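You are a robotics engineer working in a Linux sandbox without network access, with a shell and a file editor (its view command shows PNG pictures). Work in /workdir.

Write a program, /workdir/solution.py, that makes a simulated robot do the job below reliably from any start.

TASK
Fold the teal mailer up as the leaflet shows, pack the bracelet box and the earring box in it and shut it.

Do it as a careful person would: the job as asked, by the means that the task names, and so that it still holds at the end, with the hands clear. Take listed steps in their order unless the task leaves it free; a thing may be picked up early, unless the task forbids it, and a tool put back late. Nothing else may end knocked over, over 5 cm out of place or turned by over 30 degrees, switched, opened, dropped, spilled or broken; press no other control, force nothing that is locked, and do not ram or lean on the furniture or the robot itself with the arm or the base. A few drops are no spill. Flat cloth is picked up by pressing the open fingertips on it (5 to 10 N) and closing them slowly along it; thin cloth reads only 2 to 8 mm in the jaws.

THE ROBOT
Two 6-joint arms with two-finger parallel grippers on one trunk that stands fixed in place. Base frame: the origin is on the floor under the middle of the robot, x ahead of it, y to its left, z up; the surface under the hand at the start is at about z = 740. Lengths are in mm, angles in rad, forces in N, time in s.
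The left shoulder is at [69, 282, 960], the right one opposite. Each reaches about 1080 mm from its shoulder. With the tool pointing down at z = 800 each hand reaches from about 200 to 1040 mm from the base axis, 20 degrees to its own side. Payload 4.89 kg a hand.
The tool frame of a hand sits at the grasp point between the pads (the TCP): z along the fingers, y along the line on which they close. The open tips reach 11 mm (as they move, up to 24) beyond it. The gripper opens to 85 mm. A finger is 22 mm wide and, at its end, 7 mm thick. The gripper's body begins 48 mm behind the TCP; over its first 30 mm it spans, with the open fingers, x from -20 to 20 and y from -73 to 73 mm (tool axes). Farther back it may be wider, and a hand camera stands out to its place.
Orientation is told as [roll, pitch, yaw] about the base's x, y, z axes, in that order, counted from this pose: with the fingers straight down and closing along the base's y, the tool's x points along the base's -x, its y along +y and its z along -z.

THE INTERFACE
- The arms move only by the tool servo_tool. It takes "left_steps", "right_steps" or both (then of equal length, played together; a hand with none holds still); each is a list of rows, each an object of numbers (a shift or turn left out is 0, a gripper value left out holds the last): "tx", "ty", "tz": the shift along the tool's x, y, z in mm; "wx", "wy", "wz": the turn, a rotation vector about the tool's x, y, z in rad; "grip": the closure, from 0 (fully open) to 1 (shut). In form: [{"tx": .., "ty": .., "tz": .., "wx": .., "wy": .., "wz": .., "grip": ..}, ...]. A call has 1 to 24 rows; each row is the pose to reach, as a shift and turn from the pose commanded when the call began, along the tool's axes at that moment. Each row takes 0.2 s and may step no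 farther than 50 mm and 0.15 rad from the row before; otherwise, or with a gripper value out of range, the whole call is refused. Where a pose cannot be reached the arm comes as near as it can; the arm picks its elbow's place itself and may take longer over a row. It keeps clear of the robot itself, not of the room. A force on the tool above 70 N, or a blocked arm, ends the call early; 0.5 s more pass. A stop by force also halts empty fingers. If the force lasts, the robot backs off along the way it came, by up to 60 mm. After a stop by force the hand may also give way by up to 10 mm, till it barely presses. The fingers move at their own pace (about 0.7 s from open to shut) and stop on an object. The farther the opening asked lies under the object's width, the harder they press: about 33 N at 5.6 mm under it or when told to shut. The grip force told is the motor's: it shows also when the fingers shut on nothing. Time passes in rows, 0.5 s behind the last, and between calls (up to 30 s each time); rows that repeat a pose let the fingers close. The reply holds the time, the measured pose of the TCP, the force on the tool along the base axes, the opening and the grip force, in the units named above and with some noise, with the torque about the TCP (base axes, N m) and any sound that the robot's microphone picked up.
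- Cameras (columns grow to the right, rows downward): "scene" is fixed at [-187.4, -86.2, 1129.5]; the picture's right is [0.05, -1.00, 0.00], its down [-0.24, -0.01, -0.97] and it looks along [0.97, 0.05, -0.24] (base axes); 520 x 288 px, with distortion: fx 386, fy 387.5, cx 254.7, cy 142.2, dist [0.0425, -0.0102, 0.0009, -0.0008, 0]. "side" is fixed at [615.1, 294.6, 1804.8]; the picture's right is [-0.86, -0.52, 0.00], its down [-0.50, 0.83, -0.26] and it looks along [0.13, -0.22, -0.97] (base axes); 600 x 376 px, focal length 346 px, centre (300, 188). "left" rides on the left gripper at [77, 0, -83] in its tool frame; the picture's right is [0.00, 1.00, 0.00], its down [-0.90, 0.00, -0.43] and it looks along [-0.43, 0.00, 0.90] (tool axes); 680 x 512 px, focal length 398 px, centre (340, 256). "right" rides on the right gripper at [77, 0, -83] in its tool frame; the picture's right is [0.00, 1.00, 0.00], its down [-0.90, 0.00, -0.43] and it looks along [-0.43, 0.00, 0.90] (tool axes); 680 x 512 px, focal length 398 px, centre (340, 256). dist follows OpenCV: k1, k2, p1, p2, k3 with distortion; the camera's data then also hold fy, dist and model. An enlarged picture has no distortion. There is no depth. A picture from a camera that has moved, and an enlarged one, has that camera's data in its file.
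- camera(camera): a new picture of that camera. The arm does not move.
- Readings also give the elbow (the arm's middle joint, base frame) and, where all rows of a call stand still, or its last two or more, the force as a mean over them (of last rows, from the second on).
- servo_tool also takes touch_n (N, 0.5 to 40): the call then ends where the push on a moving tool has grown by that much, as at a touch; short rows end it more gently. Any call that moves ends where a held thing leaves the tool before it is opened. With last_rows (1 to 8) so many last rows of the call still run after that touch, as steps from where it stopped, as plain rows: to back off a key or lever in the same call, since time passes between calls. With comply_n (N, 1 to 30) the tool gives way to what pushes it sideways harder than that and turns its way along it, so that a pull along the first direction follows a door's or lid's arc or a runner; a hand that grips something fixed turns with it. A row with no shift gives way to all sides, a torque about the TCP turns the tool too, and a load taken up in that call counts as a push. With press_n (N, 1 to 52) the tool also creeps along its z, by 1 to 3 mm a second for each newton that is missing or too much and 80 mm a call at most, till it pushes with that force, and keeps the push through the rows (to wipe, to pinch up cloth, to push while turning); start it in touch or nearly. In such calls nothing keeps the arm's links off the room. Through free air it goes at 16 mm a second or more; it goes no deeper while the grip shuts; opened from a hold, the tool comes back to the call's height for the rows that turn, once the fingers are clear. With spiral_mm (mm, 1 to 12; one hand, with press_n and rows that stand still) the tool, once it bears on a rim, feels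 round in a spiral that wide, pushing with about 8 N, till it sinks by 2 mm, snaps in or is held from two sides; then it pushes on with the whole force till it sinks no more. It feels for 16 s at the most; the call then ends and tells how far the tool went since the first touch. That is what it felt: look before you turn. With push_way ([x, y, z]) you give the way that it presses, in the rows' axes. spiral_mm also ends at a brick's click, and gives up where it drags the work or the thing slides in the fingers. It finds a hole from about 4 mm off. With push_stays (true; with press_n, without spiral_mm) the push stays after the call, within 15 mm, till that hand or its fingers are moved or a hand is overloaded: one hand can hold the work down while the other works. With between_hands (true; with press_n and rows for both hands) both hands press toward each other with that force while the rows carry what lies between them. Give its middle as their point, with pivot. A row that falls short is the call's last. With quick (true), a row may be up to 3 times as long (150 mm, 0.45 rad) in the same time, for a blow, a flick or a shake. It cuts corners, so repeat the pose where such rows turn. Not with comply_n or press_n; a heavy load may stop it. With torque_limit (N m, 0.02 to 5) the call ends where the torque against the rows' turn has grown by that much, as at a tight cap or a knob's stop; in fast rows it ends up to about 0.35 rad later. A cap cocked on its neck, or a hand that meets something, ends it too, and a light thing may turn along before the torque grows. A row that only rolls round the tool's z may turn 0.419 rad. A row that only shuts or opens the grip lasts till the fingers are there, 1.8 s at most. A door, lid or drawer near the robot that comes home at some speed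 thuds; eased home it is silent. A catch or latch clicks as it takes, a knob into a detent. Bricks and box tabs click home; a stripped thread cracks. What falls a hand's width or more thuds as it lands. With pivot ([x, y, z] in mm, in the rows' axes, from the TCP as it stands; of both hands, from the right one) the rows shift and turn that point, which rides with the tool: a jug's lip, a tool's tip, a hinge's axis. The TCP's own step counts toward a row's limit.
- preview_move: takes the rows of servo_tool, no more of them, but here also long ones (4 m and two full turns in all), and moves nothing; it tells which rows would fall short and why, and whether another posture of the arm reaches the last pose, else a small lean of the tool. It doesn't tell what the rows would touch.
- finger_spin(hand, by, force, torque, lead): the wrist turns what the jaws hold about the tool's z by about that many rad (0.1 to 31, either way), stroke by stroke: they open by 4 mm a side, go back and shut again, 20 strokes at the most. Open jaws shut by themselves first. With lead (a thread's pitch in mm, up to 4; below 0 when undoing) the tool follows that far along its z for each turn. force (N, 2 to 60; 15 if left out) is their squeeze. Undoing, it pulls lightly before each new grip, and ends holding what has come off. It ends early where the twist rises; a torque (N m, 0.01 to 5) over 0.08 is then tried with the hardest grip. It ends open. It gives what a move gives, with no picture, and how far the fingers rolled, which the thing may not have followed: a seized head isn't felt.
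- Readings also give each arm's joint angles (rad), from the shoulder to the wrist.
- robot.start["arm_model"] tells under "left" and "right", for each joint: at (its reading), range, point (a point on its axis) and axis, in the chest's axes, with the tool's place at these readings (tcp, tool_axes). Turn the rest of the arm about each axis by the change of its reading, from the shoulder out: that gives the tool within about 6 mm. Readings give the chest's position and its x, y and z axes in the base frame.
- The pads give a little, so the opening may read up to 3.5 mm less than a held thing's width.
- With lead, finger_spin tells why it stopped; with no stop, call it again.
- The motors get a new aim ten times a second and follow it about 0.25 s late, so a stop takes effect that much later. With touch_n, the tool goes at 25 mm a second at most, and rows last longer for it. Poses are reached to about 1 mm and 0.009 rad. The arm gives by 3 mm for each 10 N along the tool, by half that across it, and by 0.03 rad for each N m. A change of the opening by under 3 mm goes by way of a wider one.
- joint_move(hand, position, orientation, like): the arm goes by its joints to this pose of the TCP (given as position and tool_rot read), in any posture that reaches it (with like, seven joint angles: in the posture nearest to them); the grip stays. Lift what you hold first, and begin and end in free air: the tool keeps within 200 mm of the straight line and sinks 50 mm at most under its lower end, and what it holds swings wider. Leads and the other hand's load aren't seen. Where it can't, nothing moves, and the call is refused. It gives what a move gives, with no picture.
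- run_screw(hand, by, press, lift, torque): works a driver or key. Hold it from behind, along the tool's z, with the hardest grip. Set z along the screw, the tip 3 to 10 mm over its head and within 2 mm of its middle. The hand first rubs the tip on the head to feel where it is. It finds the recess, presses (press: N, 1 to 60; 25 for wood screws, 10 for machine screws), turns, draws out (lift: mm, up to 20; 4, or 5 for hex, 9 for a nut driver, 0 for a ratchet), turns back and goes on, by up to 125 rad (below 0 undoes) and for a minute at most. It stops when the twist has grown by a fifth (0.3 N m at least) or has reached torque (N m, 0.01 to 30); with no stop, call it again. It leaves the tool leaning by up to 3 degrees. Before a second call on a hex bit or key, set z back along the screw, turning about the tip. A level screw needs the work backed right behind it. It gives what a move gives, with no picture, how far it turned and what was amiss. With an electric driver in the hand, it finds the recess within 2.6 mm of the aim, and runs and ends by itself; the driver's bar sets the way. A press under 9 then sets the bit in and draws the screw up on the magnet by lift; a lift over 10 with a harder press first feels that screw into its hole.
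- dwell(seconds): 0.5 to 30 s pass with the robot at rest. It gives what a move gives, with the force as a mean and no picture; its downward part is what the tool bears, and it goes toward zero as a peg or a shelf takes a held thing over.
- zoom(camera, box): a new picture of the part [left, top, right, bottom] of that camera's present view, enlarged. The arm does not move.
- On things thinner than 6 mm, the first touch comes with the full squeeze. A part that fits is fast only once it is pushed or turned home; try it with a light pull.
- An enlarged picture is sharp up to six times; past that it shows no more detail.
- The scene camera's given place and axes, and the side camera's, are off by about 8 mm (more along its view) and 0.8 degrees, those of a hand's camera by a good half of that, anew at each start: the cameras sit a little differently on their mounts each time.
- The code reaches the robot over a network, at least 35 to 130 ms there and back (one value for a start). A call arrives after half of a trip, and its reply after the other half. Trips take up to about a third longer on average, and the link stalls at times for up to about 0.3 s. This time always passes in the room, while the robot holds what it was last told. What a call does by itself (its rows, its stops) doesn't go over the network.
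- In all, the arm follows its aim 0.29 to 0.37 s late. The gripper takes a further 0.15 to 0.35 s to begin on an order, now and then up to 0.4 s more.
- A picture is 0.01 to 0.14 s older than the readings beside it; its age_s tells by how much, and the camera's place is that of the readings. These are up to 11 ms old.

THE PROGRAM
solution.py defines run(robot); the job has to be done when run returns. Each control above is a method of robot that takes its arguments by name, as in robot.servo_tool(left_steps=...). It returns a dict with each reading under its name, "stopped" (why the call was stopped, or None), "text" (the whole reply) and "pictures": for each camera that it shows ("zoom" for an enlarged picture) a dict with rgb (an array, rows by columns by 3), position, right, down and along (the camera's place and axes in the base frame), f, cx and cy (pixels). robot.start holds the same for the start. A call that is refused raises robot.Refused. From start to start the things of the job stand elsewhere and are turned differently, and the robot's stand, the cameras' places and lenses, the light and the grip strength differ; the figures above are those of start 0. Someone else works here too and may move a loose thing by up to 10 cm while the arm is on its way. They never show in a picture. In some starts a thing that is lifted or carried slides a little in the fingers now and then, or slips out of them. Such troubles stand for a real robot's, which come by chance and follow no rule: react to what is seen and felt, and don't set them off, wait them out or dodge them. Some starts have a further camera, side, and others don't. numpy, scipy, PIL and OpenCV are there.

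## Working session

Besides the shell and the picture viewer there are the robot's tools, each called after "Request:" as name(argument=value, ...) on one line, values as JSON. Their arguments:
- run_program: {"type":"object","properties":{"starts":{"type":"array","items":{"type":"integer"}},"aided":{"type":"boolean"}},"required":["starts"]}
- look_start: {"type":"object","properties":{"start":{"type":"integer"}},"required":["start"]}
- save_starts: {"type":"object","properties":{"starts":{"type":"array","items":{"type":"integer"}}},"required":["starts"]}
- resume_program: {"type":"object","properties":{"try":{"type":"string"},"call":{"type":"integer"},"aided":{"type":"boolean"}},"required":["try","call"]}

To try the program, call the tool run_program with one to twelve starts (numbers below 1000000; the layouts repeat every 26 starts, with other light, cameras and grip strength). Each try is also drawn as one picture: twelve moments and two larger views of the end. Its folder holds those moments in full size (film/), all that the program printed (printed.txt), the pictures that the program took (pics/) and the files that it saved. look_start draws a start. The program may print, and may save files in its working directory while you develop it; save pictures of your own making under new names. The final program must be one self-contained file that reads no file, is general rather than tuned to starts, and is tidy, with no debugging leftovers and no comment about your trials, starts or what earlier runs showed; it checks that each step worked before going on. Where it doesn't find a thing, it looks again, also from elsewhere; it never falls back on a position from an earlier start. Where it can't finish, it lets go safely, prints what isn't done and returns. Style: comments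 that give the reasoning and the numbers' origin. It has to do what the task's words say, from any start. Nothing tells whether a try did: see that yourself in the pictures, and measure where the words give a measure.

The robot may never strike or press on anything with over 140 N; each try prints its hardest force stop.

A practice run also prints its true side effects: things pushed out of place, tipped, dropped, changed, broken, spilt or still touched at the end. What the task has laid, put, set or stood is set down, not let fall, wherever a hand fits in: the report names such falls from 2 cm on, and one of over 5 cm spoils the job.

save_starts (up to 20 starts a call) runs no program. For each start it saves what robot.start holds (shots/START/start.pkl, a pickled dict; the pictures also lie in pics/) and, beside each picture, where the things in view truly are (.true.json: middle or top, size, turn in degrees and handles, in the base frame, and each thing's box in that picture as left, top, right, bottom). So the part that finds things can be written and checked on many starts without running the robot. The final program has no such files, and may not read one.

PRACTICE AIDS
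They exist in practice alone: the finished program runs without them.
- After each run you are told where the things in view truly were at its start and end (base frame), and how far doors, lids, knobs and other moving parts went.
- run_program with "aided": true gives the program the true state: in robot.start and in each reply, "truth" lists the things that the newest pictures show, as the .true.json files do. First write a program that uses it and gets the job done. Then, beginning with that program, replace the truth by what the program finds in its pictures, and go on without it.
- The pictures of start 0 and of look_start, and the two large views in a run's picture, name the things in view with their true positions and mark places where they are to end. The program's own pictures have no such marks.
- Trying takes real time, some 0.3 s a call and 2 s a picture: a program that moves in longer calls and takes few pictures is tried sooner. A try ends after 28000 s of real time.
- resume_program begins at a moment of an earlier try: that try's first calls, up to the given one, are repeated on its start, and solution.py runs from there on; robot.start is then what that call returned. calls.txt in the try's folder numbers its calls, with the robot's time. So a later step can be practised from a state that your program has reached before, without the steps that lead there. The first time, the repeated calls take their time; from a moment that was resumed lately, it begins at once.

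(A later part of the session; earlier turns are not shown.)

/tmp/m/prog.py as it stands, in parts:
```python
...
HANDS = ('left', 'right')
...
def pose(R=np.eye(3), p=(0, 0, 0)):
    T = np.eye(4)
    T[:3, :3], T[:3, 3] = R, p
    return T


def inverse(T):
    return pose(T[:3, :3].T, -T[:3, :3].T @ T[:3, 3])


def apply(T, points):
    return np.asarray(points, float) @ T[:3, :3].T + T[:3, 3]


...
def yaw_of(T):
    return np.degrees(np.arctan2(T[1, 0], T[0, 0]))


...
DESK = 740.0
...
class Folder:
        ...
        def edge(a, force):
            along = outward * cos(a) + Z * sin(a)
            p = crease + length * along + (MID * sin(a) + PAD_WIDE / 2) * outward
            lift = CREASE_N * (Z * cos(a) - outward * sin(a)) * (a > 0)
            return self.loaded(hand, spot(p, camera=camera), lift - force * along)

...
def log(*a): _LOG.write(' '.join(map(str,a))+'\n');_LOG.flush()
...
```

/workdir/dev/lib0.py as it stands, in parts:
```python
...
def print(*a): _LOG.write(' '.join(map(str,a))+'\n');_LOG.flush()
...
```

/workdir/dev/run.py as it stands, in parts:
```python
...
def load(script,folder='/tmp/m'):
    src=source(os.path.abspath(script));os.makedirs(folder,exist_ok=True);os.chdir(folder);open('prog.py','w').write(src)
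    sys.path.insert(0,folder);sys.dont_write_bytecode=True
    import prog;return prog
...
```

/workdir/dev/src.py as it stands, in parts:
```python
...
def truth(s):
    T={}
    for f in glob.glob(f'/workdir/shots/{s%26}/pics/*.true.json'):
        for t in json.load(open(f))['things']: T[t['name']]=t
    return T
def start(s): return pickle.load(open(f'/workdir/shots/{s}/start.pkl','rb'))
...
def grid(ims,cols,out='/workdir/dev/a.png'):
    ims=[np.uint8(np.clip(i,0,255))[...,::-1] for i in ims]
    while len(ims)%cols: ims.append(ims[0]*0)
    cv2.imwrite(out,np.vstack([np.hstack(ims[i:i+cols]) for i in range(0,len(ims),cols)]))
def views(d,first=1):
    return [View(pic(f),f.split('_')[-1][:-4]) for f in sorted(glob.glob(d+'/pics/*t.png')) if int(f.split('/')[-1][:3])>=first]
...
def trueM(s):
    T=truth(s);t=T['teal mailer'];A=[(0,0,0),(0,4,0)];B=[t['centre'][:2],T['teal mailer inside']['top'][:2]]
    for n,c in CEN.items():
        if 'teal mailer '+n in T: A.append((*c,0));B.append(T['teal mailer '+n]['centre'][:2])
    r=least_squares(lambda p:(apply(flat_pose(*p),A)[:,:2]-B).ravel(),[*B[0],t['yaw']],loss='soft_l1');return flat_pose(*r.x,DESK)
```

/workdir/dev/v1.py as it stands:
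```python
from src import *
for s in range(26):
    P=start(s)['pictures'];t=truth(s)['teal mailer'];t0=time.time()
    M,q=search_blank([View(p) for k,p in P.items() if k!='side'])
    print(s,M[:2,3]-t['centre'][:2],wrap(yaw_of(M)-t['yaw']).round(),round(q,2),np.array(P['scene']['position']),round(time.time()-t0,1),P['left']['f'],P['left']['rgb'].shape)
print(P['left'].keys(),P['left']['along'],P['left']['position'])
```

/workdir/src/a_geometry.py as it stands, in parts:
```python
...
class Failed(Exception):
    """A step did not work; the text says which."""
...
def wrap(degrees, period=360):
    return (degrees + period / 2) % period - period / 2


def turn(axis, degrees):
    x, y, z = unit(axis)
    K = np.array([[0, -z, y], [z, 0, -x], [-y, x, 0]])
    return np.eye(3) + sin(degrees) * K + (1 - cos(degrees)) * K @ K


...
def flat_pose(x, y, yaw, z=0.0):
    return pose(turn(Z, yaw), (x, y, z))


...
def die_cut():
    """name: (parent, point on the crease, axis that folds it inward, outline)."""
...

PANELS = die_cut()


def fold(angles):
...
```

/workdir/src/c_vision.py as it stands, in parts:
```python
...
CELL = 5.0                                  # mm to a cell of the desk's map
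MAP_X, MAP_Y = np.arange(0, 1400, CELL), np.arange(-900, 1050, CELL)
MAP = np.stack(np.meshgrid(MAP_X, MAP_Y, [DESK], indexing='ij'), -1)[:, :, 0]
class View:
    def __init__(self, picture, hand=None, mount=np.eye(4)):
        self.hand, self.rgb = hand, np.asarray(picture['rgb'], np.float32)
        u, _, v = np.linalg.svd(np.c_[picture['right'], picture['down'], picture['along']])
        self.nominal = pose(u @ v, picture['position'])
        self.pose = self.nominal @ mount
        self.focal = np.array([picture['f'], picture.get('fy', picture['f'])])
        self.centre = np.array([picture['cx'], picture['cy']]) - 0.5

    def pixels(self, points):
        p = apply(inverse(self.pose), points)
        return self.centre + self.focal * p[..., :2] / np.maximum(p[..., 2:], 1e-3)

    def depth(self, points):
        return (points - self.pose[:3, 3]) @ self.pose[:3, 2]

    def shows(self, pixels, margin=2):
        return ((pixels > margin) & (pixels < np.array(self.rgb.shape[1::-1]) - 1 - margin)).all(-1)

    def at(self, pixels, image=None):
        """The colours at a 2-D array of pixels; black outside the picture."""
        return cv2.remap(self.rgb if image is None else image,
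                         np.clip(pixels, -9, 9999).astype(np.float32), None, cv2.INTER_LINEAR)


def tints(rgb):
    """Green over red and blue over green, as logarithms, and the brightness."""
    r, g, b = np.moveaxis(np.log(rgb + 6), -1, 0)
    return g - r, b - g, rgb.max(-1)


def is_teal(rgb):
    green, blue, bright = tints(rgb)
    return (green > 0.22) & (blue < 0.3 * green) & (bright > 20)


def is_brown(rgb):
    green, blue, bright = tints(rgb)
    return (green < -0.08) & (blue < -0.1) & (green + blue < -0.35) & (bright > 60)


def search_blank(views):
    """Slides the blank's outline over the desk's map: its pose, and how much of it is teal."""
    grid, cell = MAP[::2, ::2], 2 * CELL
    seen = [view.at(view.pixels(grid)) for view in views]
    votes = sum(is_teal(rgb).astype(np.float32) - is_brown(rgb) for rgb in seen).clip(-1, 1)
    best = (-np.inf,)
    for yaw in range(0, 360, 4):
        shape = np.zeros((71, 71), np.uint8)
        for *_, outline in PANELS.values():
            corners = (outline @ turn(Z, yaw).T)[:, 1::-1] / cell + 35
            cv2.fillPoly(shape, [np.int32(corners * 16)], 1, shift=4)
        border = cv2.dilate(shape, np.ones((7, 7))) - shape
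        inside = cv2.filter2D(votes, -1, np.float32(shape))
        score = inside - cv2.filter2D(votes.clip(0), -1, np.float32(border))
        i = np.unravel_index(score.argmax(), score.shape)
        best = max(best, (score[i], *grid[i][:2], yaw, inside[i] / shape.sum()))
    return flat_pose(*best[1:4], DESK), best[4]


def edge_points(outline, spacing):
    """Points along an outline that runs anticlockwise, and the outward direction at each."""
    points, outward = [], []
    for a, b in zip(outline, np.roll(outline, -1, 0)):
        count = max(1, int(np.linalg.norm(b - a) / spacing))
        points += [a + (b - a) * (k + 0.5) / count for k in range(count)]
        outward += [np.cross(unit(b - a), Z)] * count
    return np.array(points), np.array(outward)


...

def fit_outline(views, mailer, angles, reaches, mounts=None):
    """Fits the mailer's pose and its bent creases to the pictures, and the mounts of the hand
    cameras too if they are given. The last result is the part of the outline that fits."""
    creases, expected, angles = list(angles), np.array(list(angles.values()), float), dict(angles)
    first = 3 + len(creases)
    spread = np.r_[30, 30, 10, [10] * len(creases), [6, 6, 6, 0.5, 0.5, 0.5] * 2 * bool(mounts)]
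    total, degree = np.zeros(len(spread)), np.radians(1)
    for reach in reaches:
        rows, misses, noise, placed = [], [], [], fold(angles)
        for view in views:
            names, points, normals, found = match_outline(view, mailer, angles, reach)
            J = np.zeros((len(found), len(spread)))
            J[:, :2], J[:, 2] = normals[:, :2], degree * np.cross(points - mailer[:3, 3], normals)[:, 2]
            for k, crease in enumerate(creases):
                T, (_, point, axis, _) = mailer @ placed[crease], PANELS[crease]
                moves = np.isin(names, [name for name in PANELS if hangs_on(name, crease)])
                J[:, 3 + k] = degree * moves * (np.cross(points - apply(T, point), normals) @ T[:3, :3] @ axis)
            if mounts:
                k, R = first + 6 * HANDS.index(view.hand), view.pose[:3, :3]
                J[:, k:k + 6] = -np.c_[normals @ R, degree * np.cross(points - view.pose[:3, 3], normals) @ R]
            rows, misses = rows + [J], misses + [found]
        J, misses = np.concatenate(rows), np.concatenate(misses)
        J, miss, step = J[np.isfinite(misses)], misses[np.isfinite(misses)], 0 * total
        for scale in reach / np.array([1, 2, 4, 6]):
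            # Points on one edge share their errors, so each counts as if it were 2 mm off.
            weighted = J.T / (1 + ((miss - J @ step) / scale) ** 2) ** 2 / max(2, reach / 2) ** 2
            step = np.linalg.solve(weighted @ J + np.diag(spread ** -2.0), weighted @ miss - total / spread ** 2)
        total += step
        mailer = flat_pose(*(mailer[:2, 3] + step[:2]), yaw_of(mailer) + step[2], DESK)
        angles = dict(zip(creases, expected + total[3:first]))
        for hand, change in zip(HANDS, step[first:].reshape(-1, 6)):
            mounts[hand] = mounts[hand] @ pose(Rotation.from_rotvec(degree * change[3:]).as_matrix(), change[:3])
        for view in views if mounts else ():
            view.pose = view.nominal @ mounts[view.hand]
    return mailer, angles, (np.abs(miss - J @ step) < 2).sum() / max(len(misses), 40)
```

```bash
cd /workdir && python - <<'E'
f='/workdir/src/c_vision.py';s=open(f).read()
s=s.replace('''hand=None, mount=np.eye(4)):''','''hand=None, error=np.zeros(8)):''').replace('''        self.pose = self.nominal @ mount
''','').replace('''    def pixels(self''','''        self.correct(error)

    def correct(self, error):
        """error: the camera's shift and turn on its mount, and the tilt of the whole hand."""
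        turned, tilted = Rotation.from_rotvec(np.radians([error[3:6], [*error[6:], 0]])).as_matrix()
        self.pose = pose(tilted @ self.nominal[:3, :3] @ turned, apply(self.nominal, error[:3]))

    def pixels(self''').replace(" - 0.5\n\n        self.correct"," - 0.5\n        self.correct")
s=s.replace("reaches, mounts=None","reaches, errors=None").replace("[6, 6, 6, 0.5, 0.5, 0.5] * 2 * bool(mounts)","[4, 4, 9, 0.5, 0.5, 0.5, 0.2, 0.2] * 2 * bool(errors)")
s=s.replace('''            if mounts:
                k, R = first + 6 * HANDS.index(view.hand), view.pose[:3, :3]
                J[:, k:k + 6] = -np.c_[normals @ R, degree * np.cross(points - view.pose[:3, 3], normals) @ R]
''','''            if errors:
                k, R = first + 8 * HANDS.index(view.hand), view.pose[:3, :3]
                lever = degree * np.cross(points - view.pose[:3, 3], normals)
                J[:, k:k + 8] = -np.c_[normals @ R, lever @ R, lever[:, :2]]
''').replace('''        for hand, change in zip(HANDS, step[first:].reshape(-1, 6)):
            mounts[hand] = mounts[hand] @ pose(Rotation.from_rotvec(degree * change[3:]).as_matrix(), change[:3])
        for view in views if mounts else ():
            view.pose = view.nominal @ mounts[view.hand]
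''','''        if errors:
            errors.update(zip(HANDS, total[first:].reshape(2, 8)))
            for view in views:
                view.correct(errors[view.hand])
''')
open(f,'w').write(s)
E
cd dev; cat >> src.py <<'E'
def survey(d):
    V=views(d)[:6];M0,q=search_blank(V);er={h:np.zeros(8) for h in HANDS}
    M,a,q2=fit_outline(V,M0,{},(30,20,10,5,3,3),er);return V,M,er,q2
E
cat > v4.py <<'E'
from src import *
import warnings;warnings.simplefilter('ignore')
ims=[]
FM=np.ones((512,680),np.uint8);cv2.fillPoly(FM,[np.int32([(270,285),(410,285),(425,375),(490,385),(680,512),(0,512),(190,385),(255,375)])],0)
for d in sorted(glob.glob('../runs/022_*')):
    s=int(d.split('start')[1]);V,M,er,q=survey(d);D=inverse(trueM(s))@M;print(s,D[:2,3],yaw_of(D).round(2),q.round(2),*er.values())
    L=[]
    for v in V:
        p=v.pixels(MAP);L.append(np.where((v.shows(p)&(v.at(p,FM)>0))[...,None],v.at(p),np.nan))
    ims.append(np.nan_to_num(np.nanmedian(L,0))[::-1,::-1])
grid(ims,4)
E
python v4.py
```

```text
0 [ 0.7 -0.6] 0.09 0.96 [ 2.   2.2  5.2  0.2 -0.1  0.1 -0.1  0. ] [-1.   1.9  2.2 -0.1 -0.1 -0.2  0.1  0.1]
10 [0.6 0.4] 0.08 0.96 [-0.6  1.5 -6.8  0.2 -0.   0.1  0.1  0. ] [ 1.7  0.3 -0.7 -0.  -0.3 -0.1  0.1 -0.1]
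17 [-0.6  0.1] 0.18 0.96 [ 4.6 -5.1  5.2 -0.   0.5 -0.2 -0.   0.1] [ 0.1 -0.1 -9.4 -0.2  0.  -0.2  0.1 -0. ]
2 [ 0.7 -1.5] 0.07 0.96 [-2.  -0.2  4.1 -0.  -0.2  0.  -0.2 -0. ] [-4.2 -1.5  1.1 -0.3 -0.4  0.2  0.1  0. ]
23 [0.1 0.1] -0.01 0.96 [-1.9  0.8 -6.  -0.4 -0.3  0.  -0.2 -0.1] [ 5.2  0.8  2.3 -0.1  0.2 -0.   0.1 -0.1]
25 [0.9 0.3] 0.09 0.96 [ 1.7  1.4  2.3  0.3  0.2  0.2 -0.   0. ] [ 2.3  3.   0.5  0.  -0.6 -0.2  0.  -0.1]
5 [-0.3  0.2] 0.04 0.96 [ 0.2  1.  -0.   0.5  0.5  0.5 -0.   0.1] [ 1.7 -4.8 -1.5 -0.1 -0.1 -0.3  0.1 -0.1]
6 [-0.6 -0.8] 0.05 0.97 [ 1.6  4.2  7.4  0.3 -0.1  0.1  0.   0.1] [-0.6  0.7  1.7  0.1 -0.1 -0.2  0.  -0. ]
7 [0.8 0.7] 0.14 0.94 [ 1.6  0.6  1.5 -0.1  0.2  0.1 -0.   0. ] [ 1.1 -4.  18.1  0.1  0.2 -0.2 -0.  -0. ]
9 [1.6 0.1] 0.25 0.97 [-0.4 -5.8  1.  -0.  -0.3 -0.4 -0.1  0.1] [ 2.6 -2.   7.2  0.  -0.1 -0.1 -0.1  0.1]
```

View /workdir/dev/a.png

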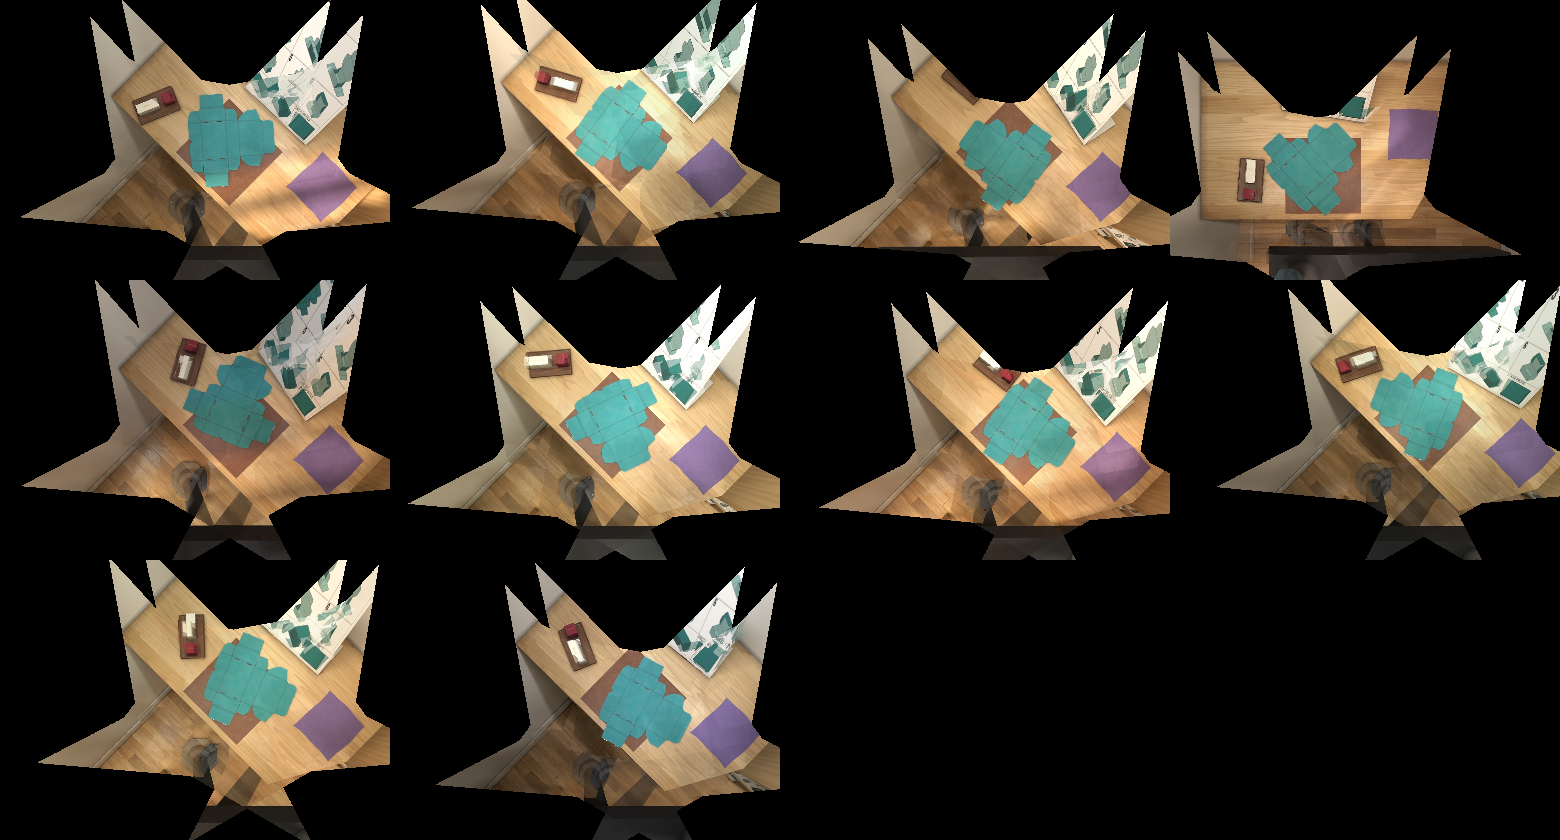

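```bash
cd /workdir && python - <<'E'
f='/workdir/src/c_vision.py';s=open(f).read()
a=s.index('def search_blank');b=s.index('def edge_points')
s=s[:a]+'''def rectangle(left, right, front, back):
    return np.array([(right, front, 0), (right, back, 0), (left, back, 0), (left, front, 0)], float)


def drawn(outlines, T, grid):
    """1 in the cells of a map that lie within the outlines, when these are placed at T."""
    image, cell = np.zeros(grid.shape[:2], np.float32), grid[1, 0, 0] - grid[0, 0, 0]
    for outline in outlines:
        corners = (apply(T, outline) - grid[0, 0])[:, 1::-1] / cell
        cv2.fillPoly(image, [np.int32(corners * 16)], 1, shift=4)
    return image


def search(grid, layers, yaws):
    """Slides outlines over maps. Each layer is (map, outlines); the result is the pose at which
    the outlines cover the greatest sum of their maps, and that sum in mm2."""
    cell = grid[1, 0, 0] - grid[0, 0, 0]
    n = int(max(np.linalg.norm(o, axis=1).max() for _, outlines in layers for o in outlines) / cell) + 1
    near = np.stack(np.meshgrid(*[np.arange(-n, n + 1) * cell] * 2, [0], indexing='ij'), -1)[:, :, 0]
    best = (-np.inf,)
    for yaw in yaws:
        score = sum(cv2.filter2D(np.float32(values), -1, drawn(outlines, flat_pose(0, 0, yaw), near),
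                                 borderType=cv2.BORDER_CONSTANT) for values, outlines in layers)
        i = np.unravel_index(score.argmax(), score.shape)
        best = max(best, (score[i], *grid[i][:2], yaw))
    return flat_pose(*best[1:], DESK), best[0] * cell ** 2


def search_blank(views):
    """The flat blank's rough pose, and the part of it that was seen as teal."""
    grid = MAP[::2, ::2]
    seen = [view.at(view.pixels(grid)) for view in views]
    votes = sum(is_teal(rgb) * 1.0 - is_brown(rgb) for rgb in seen).clip(-1, 1)
    blank, area = search(grid, [(votes, BLANK)], range(0, 360, 4))
    return blank, area / sum(cv2.contourArea(np.float32(outline[:, :2])) for outline in BLANK)


'''+s[b:]
open(f,'w').write(s)
f='/workdir/src/a_geometry.py';s=open(f).read()
s=s.replace("PANELS = die_cut()\n","PANELS = die_cut()\nBLANK = [outline for *_, outline in PANELS.values()]\n");open(f,'w').write(s)
E
cat > src/d_site.py <<'E'


# ----------------------------------------------------------------------------
# The work place: the desk's front edge and what stands on the desk.
# ----------------------------------------------------------------------------
TRAY_FLOOR, TRAY_X, TRAY_Y = 4.0, 62.5, 107.5
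LEAFLET_X, LEAFLET_TALL, LEAFLET_SLOPE = 210.0, 305.0, 60.0
RIM_POINTS = np.concatenate([edge_points(outline, 20)[0] for outline in BLANK] + BLANK)
MIDDLE = np.array([0, 55.0, 0])             # the blank sweeps least when it turns about here
FINGERS = [(0.40, 0.56), (0.60, 0.56), (0.63, 0.73), (0.72, 0.75), (1, 1),
           (0, 1), (0.28, 0.75), (0.37, 0.73)]      # the shut fingers in a hand's picture


class Site:
    def __init__(self, views, blank):
        layers, weights = [], []
        for view in views:
            clear = np.ones(view.rgb.shape[:2], np.float32)
            cv2.fillPoly(clear, [np.int32(np.multiply(FINGERS, clear.shape[::-1]))], 0)
            pixels = view.pixels(MAP)
            layers.append(view.at(pixels, cv2.blur(view.rgb, (3, 3))))
            weights.append(ndimage.distance_transform_edt(view.at(pixels, clear) > 0.99))
        # The pictures differ in brightness, so each fades out toward its border.
        self.seen = sum(weights) > 0
        self.rgb = sum(w[..., None] * rgb for w, rgb in zip(weights, layers)) / (sum(weights)[..., None] + 1e-6)
        self.middle = apply(blank, MIDDLE)
        self.covered = ndimage.binary_dilation(drawn(BLANK, blank, MAP), iterations=2)
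        self.inward, self.edge = self.find_edge(blank)
        self.on_desk = self.seen & ~self.covered & (self.inside(MAP) > 10)
        self.leaflet = self.find_leaflet()
        self.tray = self.find_tray()
        green, blue, _ = tints(self.rgb)
        things = ndimage.binary_opening(self.on_desk & (blue > 0) & (green < 0), iterations=2) * 1.0
        things += drawn([rectangle(-TRAY_X, TRAY_X, -TRAY_Y, TRAY_Y)], self.tray, MAP)
        things += drawn([rectangle(-LEAFLET_X, LEAFLET_X, 0, 200)], self.leaflet, MAP)
        self.free = CELL * (ndimage.distance_transform_edt(things == 0) - ndimage.distance_transform_edt(things))

    def inside(self, points):
        """How far points lie inside the desk's front edge."""
        return points @ self.inward - self.edge

    def room(self, points):
        """How far points lie from the things on the desk."""
        cells = (points - MAP[0, 0])[..., :2] / CELL
        return ndimage.map_coordinates(self.free, np.moveaxis(cells, -1, 0), order=1, mode='nearest')

    def find_edge(self, blank):
        """The longest straight step from dark floor to bright wood on the robot's side of the blank."""
        level = np.where(self.seen & ~self.covered, np.log(self.rgb[..., 0] + 6), np.nan)
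        corners, best = apply(blank, RIM_POINTS), (0,)
        for bearing in np.arange(-80, 80, 0.5):
            inward = turn(Z, bearing) @ X
            depths = (corners @ inward).min() + np.arange(-300, 60, CELL)
            lines = (self.middle + (depths - self.middle @ inward)[:, None, None] * inward
                     + np.arange(-400, 400, 10)[:, None] * np.cross(Z, inward))
            cells = np.moveaxis((lines - MAP[0, 0])[..., :2] / CELL, -1, 0)
            values = ndimage.map_coordinates(level, cells, order=1, cval=np.nan)
            score = np.nan_to_num(values[2:] - values[:-2]).clip(-0.2, 0.2).mean(1) / 0.2
            best = max(best, (score.max(), bearing, depths[1 + score.argmax()]))
        self.q = [best[0]]
        if best[0] < 0.35:
            raise Failed("the desk's edge was not found")
        return turn(Z, best[1]) @ X, best[2]

    def find_leaflet(self):
        """The middle of the leaflet's foot: white with teal drawings, and wood before it."""
        green, blue, _ = tints(self.rgb)
        wood = self.on_desk & (green + blue < -0.25)
        paper = self.on_desk * (0.5 + 2.0 * is_teal(self.rgb) - 1.5 * wood - 2.0 * (blue > 0.15))
        facing = np.degrees(np.arctan2(self.inward[1], self.inward[0])) - 90
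        leaflet, area = search(MAP, [(paper, [rectangle(-LEAFLET_X, LEAFLET_X, 0, 120)]),
                                     (2.0 * wood - self.on_desk, [rectangle(-LEAFLET_X, LEAFLET_X, -30, -CELL)])],
                               facing + np.arange(-45, 46, 3))
        self.q.append(area)
        return leaflet

    def find_tray(self):
        """The tray's rim is much darker than the wood round it."""
        level = np.log(self.rgb[..., 0] + 6)
        wood = ndimage.percentile_filter(level[::4, ::4], 75, 13).repeat(4, 0).repeat(4, 1)
        darker = wood[:len(MAP_X), :len(MAP_Y)] - level
        dark = self.on_desk * np.where(tints(self.rgb)[0] < -0.1, ((darker - 0.35) / 0.25).clip(-1, 1), -1)

        def grown(by):
            return [rectangle(-TRAY_X - by, TRAY_X + by, -TRAY_Y - by, TRAY_Y + by)]

        tray, area = search(MAP, [(-dark, grown(20)), (2 * dark, grown(0)), (-dark, grown(-30))], range(0, 180, 4))
        self.q.append(area)
        return tray
E
cd dev; cat > v4.py <<'E'
from src import *
ims=[]
for d in sorted(glob.glob('../runs/'+sys.argv[1]+'_*')):
    s=int(d.split('start')[1]);V,M,er,q=survey(d);t0=time.time();S=Site(V,M);T=truth(s);D=inverse(trueM(s))@M
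    o=[]
    for n,P in(('mailer leaflet',S.leaflet),('wooden order tray',S.tray)):
        if n in T: o.append(np.r_[apply(inverse(P),T[n]['centre'])[:2],wrap(T[n]['yaw']-yaw_of(P),180)].round())
    print(s,D[:2,3],q.round(2),S.inward[:2]*100,S.edge.round(),np.round(S.q,2),*o,round(time.time()-t0,1))
    im=S.rgb.copy();im[abs(S.free-5)<1]=(255,0,0);im[abs(S.inside(MAP))<2]=(0,0,255);ims.append(im[::-1,::-1])
grid(ims,4)
E
python v4.py 022; python v1.py | cut -c1-30 | head -26 | paste - - - 
```

```text
0 [ 0.7 -0.6] 0.96 [ 70.7 -70.7] 295.0 [    1.  68325.  22578.9] [-2. -2.  1.] 1.0
10 [0.6 0.4] 0.96 [ 71.3 -70.1] 352.0 [    0.9 64237.5 24488.3] 1.0
17 [-0.6  0.1] 0.96 [100.    1.7] 162.0 [    0.8 50912.5 12513.7] 1.0
2 [ 0.7 -1.5] 0.96 [100.    0.9] 302.0 [    1.  36037.5 20866.7] [-3. -1. -2.] 1.0
23 [0.1 0.1] 0.96 [ 70.7 -70.7] 352.0 [    1.  55512.5 21804.1] [30. 87. -1.] 1.0
25 [0.9 0.3] 0.96 [ 71.3 -70.1] 304.0 [    1.  57025.  21322.7] [ 6. 92. -0.] 1.1
5 [-0.3  0.2] 0.96 [ 71.3 -70.1] 354.0 [    0.9 64825.  10428.9] [ 3. 91.  0.] 1.1
6 [-0.6 -0.8] 0.97 [ 71.3 -70.1] 452.0 [    1.  74675.  22350.9] [ 1. 90.  0.] 1.0
7 [0.8 0.7] 0.94 [ 71.3 -70.1] 403.0 [    1.  57287.5 23701. ] 1.0
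9 [1.6 0.1] 0.97 [ 70.7 -70.7] 403.0 [    0.8 55987.5 23493. ] [ 7. 96. -3.] 1.0
0 [ 6. -6.] -0.0 1.01 [-187.4 	1 [20.  9.] -2.0 0.98 [ 163.9 	2 [-26.  -4.] 1.0 0.93 [-155.1
3 [1. 6.] -1.0 0.94 [ 531.1 -4	4 [-9. -3.] 1.0 0.98 [-111.2 -	5 [-1. -7.] -2.0 0.95 [-314.1 
6 [  4. -13.] 1.0 0.83 [ 167.2	7 [ 7. -7.] -1.0 1.02 [ 181.7 	8 [ 6. -1.] -0.0 1.01 [ -70.  
9 [13.  6.] 0.0 1.03 [ -63.  -	10 [9. 6.] 0.0 0.98 [ -59.2 -1	11 [ 5. -4.] 0.0 0.95 [ 220.5 
12 [  4. -14.] 1.0 1.01 [ -21.	13 [ -7. -10.] 2.0 0.96 [  -6.	14 [-22.  -6.] 1.0 0.89 [-122.
15 [ 4. -4.] -1.0 0.9 [ 546.7 	16 [4. 8.] -2.0 0.97 [ 118.5 -	17 [9. 4.] 0.0 0.98 [  52.1 -6
18 [11.  8.] 0.0 0.94 [-171.8 	19 [3. 0.] 2.0 0.95 [-300.6 -8	20 [5. 8.] -0.0 1.01 [-114.2  
21 [2. 5.] -1.0 1.0 [ 116.4 -6	22 [ 1. 34.] 1.0 0.95 [ 373.9 	23 [-6.  8.] 1.0 0.98 [-693.6 
24 [17.  4.] -2.0 0.95 [ -97.6	25 [-9. -1.] 0.0 1.0 [-340.2 -	
```

View /workdir/dev/a.png

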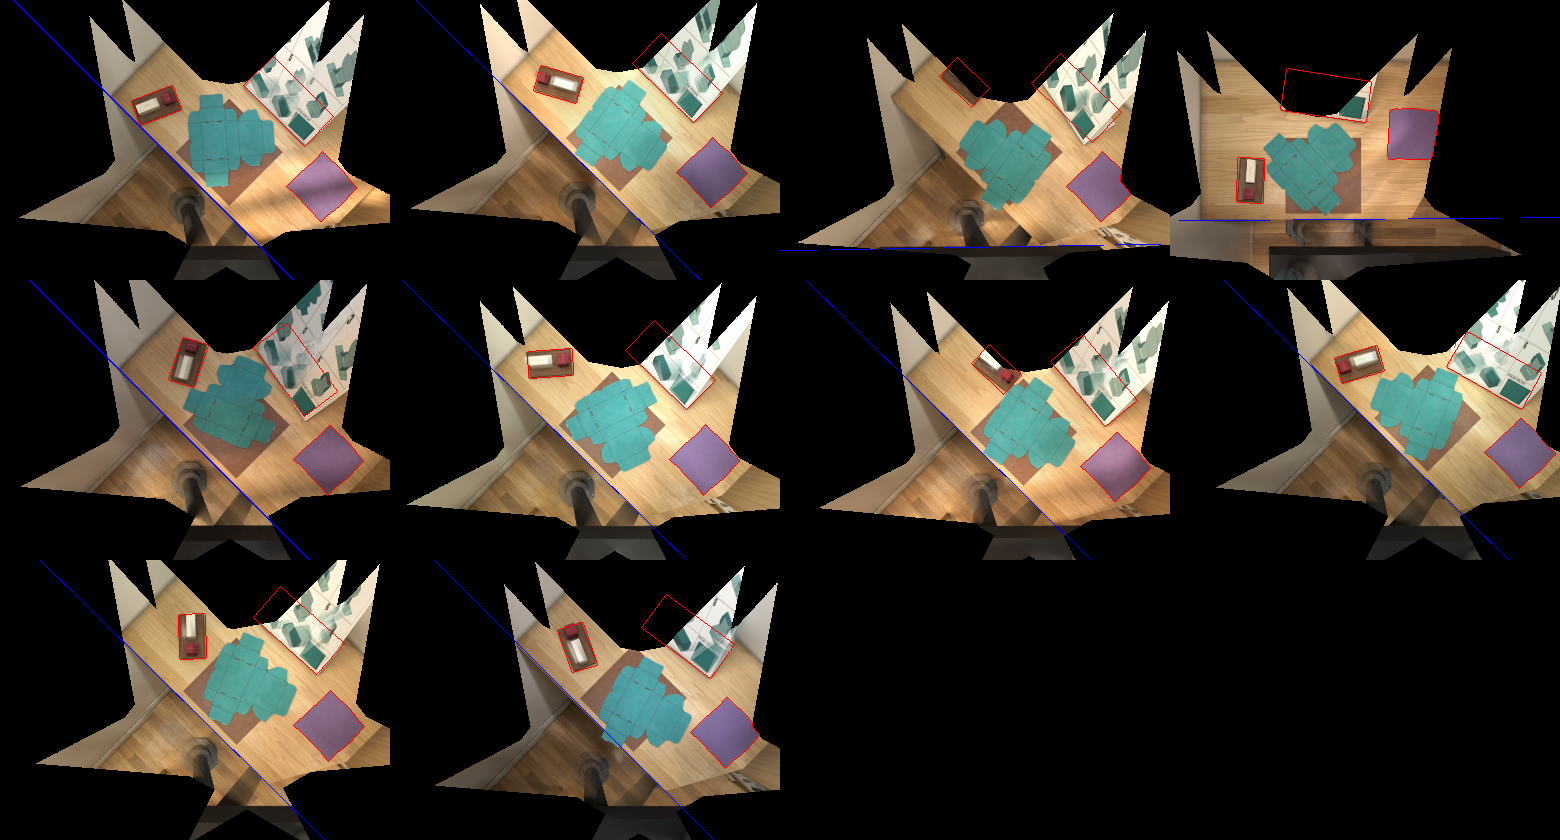

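```bash
cd /workdir && python - <<'E'
f='/workdir/src/d_site.py';s=open(f).read()
s=s.replace("level = np.where(self.seen & ~self.covered, np.log","level = np.where(self.seen & ~self.covered & (tints(self.rgb)[0] < -0.12), np.log")
s=s.replace('''        paper = self.on_desk * (0.5 + 2.0 * is_teal(self.rgb) - 1.5 * wood - 2.0 * (blue > 0.15))
''','''        paper = self.on_desk * (0.5 + 1.5 * is_teal(self.rgb) - 4.5 * wood - 2.0 * (blue > 0.15))
''').replace('''LEAFLET_X, 0, 120)]),
                                     (2.0 * wood - self.on_desk, [rectangle(-LEAFLET_X, LEAFLET_X, -30, -CELL)])],''','''LEAFLET_X, 0, 80)]),
                                     (2.0 * wood, [rectangle(-LEAFLET_X - 40, LEAFLET_X + 40, -30, 80)])],''')
open(f,'w').write(s)
E
cd dev; python v4.py 022; cat > mklay.py <<'E'
from src import *
import src
L={};ims=[]
for s in range(26):
    T=truth(s);M=trueM(s);v=View(start(s)['pictures']['side']);Ms=fit_outline([v],M,{},(40,30,20,10))[0];v.pose=M@inverse(Ms)@v.pose
    src.FINGERS=[(0,0),(0,0),(0,0)]
    try: S=Site([v],M)
    except Failed as e: print(s,e);continue
    b=np.degrees(np.arctan2(S.inward[1],S.inward[0]));b0=45*round(b/45);p=S.middle-S.inside(S.middle)*S.inward
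    l=dict(edge=(*p[:2],b0),leaflet=(*apply(S.leaflet,(0,91,0))[:2],yaw_of(S.leaflet)));o=''
    if 'mailer leaflet' in T: t=T['mailer leaflet'];o=np.r_[t['centre'][:2],t['yaw']]-l['leaflet'];l['leaflet']=(*t['centre'][:2],t['yaw'])
    c=T.get('purple cloth');l['cloth']=(*c['centre'][:2],b0) if c else (3000,0,0)
    L[s]=l;print(s,b.round(1),S.q[0].round(2),o,bool(c),end=' | ')
json.dump(L,open('layouts.json','w'))
E
python mklay.py
```

```text
0 [ 0.7 -0.6] 0.96 [ 70.7 -70.7] 295.0 [    0.9 74750.  22578.9] [-2. -2.  1.] 1.0
10 [0.6 0.4] 0.96 [ 71.3 -70.1] 352.0 [    0.9 64162.5 24488.3] 1.0
17 [-0.6  0.1] 0.96 [100.    1.7] 162.0 [    0.8 49487.5 12513.7] 1.0
2 [ 0.7 -1.5] 0.96 [100.    0.9] 302.0 [    1.  52275.  20866.7] [-3. -1. -2.] 1.0
23 [0.1 0.1] 0.96 [ 70.7 -70.7] 352.0 [    1.  63787.5 21804.1] [18. 87.  2.] 1.0
25 [0.9 0.3] 0.96 [ 70.7 -70.7] 305.0 [    0.9 60837.5 21322.7] [ 6. 92.  0.] 1.0
5 [-0.3  0.2] 0.96 [ 71.3 -70.1] 354.0 [    0.8 67237.5 10428.9] [ 5. 87. -2.] 0.9
6 [-0.6 -0.8] 0.97 [ 69.5 -71.9] 444.0 [    0.9 73712.5 22325.9] [-1. 88. -1.] 0.9
7 [0.8 0.7] 0.94 [ 70.7 -70.7] 404.0 [    1. 62450. 23701.] 1.0
9 [1.6 0.1] 0.97 [ 70.7 -70.7] 403.0 [    0.8 53337.5 23493. ] [ 5. 93.  0.] 1.0
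0 -45.5 0.95  False | 1 -44.5 0.81  False | 2 0.5 0.95  True | 3 0.0 0.68  False | 4 0.0 0.99  True | 5 -45.0 0.86 [ 4.1  5.6 -2. ] False | 6 -46.5 0.74 [0.4 7.5 2.5] True | 7 -45.0 0.98  False | 8 -44.0 0.89  False | 9 -44.0 0.74 [-2.7 -6.  -1. ] True | 10 -44.0 0.62  False | 11 -44.5 0.92  False | 12 -44.5 0.91  False | 13 -45.5 0.65  False | 14 -45.0 0.81  False | 15 1.5 0.66  False | 16 -45.0 0.76  False | 17 -45.5 0.57  True | 18 -44.5 1.0 [ 2.9 10.2  2.5] False | 19 -0.5 0.57  False | 20 -45.0 0.86  False | 21 -45.0 0.72  False | 22 -1.5 0.4  False | 23 -45.5 0.99 [-10.8  -3.9  -0.5] False | 24 -44.5 0.88  False | 25 -45.5 0.89 [-2.8 -4.1  0.5] False | 
```

```bash
cd /workdir && python - <<'E'
f='/workdir/src/d_site.py';s=open(f).read()
s=s.replace("        level = np.where(self.seen & ~self.covered & (tints(self.rgb)[0] < -0.12), np.log","        green, blue, _ = tints(self.rgb)\n        wooden = ndimage.binary_erosion((green + blue < -0.25) & (self.rgb[..., 0] > 50), iterations=2)\n        level = np.where(wooden, np.log")
open(f,'w').write(s)
f='/workdir/dev/mklay.py';s=open(f).read()
s=s.replace("c=T.get('purple cloth');l['cloth']=(*c['centre'][:2],b0) if c else (3000,0,0)","""c=T.get('purple cloth');vo=0
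    for w in [v]+[View(start(s)['pictures'][k]) for k in('right','scene')]:
        r=w.at(w.pixels(MAP));g,bl,_=tints(r);vo=vo+((bl>.15)&(g<-.1))*1.-is_brown(r)
    C=search(MAP,[(vo,[rectangle(-125,125,-125,125)])],[b0])[0];l['cloth']=(*C[:2,3],b0);o=C[:2,3]-c['centre'][:2] if c else C[:2,3]""")
open(f,'w').write(s)
E
cd dev; python v4.py 022 | cut -c1-60; python mklay.py
```

```text
0 [ 0.7 -0.6] 0.96 [ 70.7 -70.7] 295.0 [    0.9 74750.  2257
10 [0.6 0.4] 0.96 [ 71.9 -69.5] 357.0 [    0.9 64162.5 24488
17 [-0.6  0.1] 0.96 [ 70.1 -71.3] 294.0 [    0.7 64737.5 125
2 [ 0.7 -1.5] 0.96 [100.    0.9] 302.0 [    0.9 52275.  2086
23 [0.1 0.1] 0.96 [ 70.7 -70.7] 352.0 [    1.  63787.5 21804
25 [0.9 0.3] 0.96 [ 70.7 -70.7] 305.0 [    1.  60837.5 21322
5 [-0.3  0.2] 0.96 [ 70.1 -71.3] 347.0 [    0.9 68150.  1042
6 [-0.6 -0.8] 0.97 [ 70.7 -70.7] 449.0 [    0.8 73537.5 2235
7 [0.8 0.7] 0.94 [ 71.3 -70.1] 403.0 [    1. 62350. 23701.] 
9 [1.6 0.1] 0.97 [ 71.3 -70.1] 401.0 [    0.7 54087.5 23493.
0 -45.5 0.9 [ 460. -575.] False | 1 -45.0 0.82 [ 535. -570.] False | 2 0.0 0.95 [-7.  4.] True | 3 0.5 0.73 [ 770. -175.] False | 4 0.0 0.99 [-7. -1.] True | 5 -45.0 0.84 [ 455. -635.] False | 6 -46.5 0.63 [-2. -3.] True | 7 -45.0 0.98 [ 565. -610.] False | 8 -44.0 0.91 [ 495. -605.] False | 9 -45.0 0.62 [ 3. -4.] True | 10 -44.0 0.56 [ 535. -565.] False | 11 -44.5 0.93 [ 495. -675.] False | 12 -44.5 0.91 [ 560. -615.] False | 13 -45.5 0.54 [ 465. -715.] False | 14 -45.0 0.76 [ 455. -565.] False | 15 1.5 0.66 [ 775. -175.] False | 16 -45.0 0.73 [ 460. -645.] False | 17 -45.5 0.55 [-2.  1.] True | 18 -45.0 0.82 [ 460. -570.] False | 19 the desk's edge was not found
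20 -44.5 0.85 [ 530. -565.] False | 21 -45.5 0.5 [ 465. -570.] False | 22 the desk's edge was not found
23 -45.0 0.91 [ 495. -610.] False | 24 -44.5 0.86 [ 475. -640.] False | 25 -45.0 0.81 [ 500. -530.] False | 
```

```bash
cd /workdir/dev; sed -i 's/if best\[0\] < 0.35:/if best[0] < 0.2:/' ../src/d_site.py; python mklay.py | tr '|' '\n' | grep -E '^ (19|22) '; sed -i 's/if best\[0\] < 0.2:/if best[0] < 0.35:/' ../src/d_site.py; python - <<'E'
from src import *
L=json.load(open('layouts.json'));print(L['19'],L['22'],L['16'])
ims=[]
def crop(v,s):
    T=truth(s);c=(np.array(T['bracelet box']['centre'])+T['earring box']['centre'])/2
    p=v.pixels(c);r=125*v.focal[0]/v.depth(c)
    if v.shows(p,25) and (p[1]<340 or abs(p[0]-340)>130): ims.append(cv2.resize(cv2.getRectSubPix(v.rgb,(int(2*r),)*2,tuple(p)),(170,170)))
for d in sorted(glob.glob('../runs/022_*')):
    for v in views(d): crop(v,int(d.split('start')[1]))
for s in range(26):
    for k in('left','right')+(('side',) if s in(7,16) else ()): crop(View(start(s)['pictures'][k]),s)
grid(ims,8)
E
```

```text
 19 -50.5 0.31 [ 480. -720.] False 
 22 -36.5 0.23 [ 720. -110.] False 
{'edge': [487.5551896052471, -39.864877530427094, -45], 'leaflet': [879.2023683305308, -559.8105439694154, -119.5], 'cloth': [480.0, -720.0, -45]} {'edge': [366.8793957622828, 330.0726767593588, -45], 'leaflet': [895.9965349988396, 414.205885269648, -90.5], 'cloth': [720.0, -110.0, -45]} {'edge': [462.86430700917197, -30.142333630622403, -45], 'leaflet': [831.3131354762987, -521.0815937011415, -153.0], 'cloth': [460.0, -645.0, -45]}
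```

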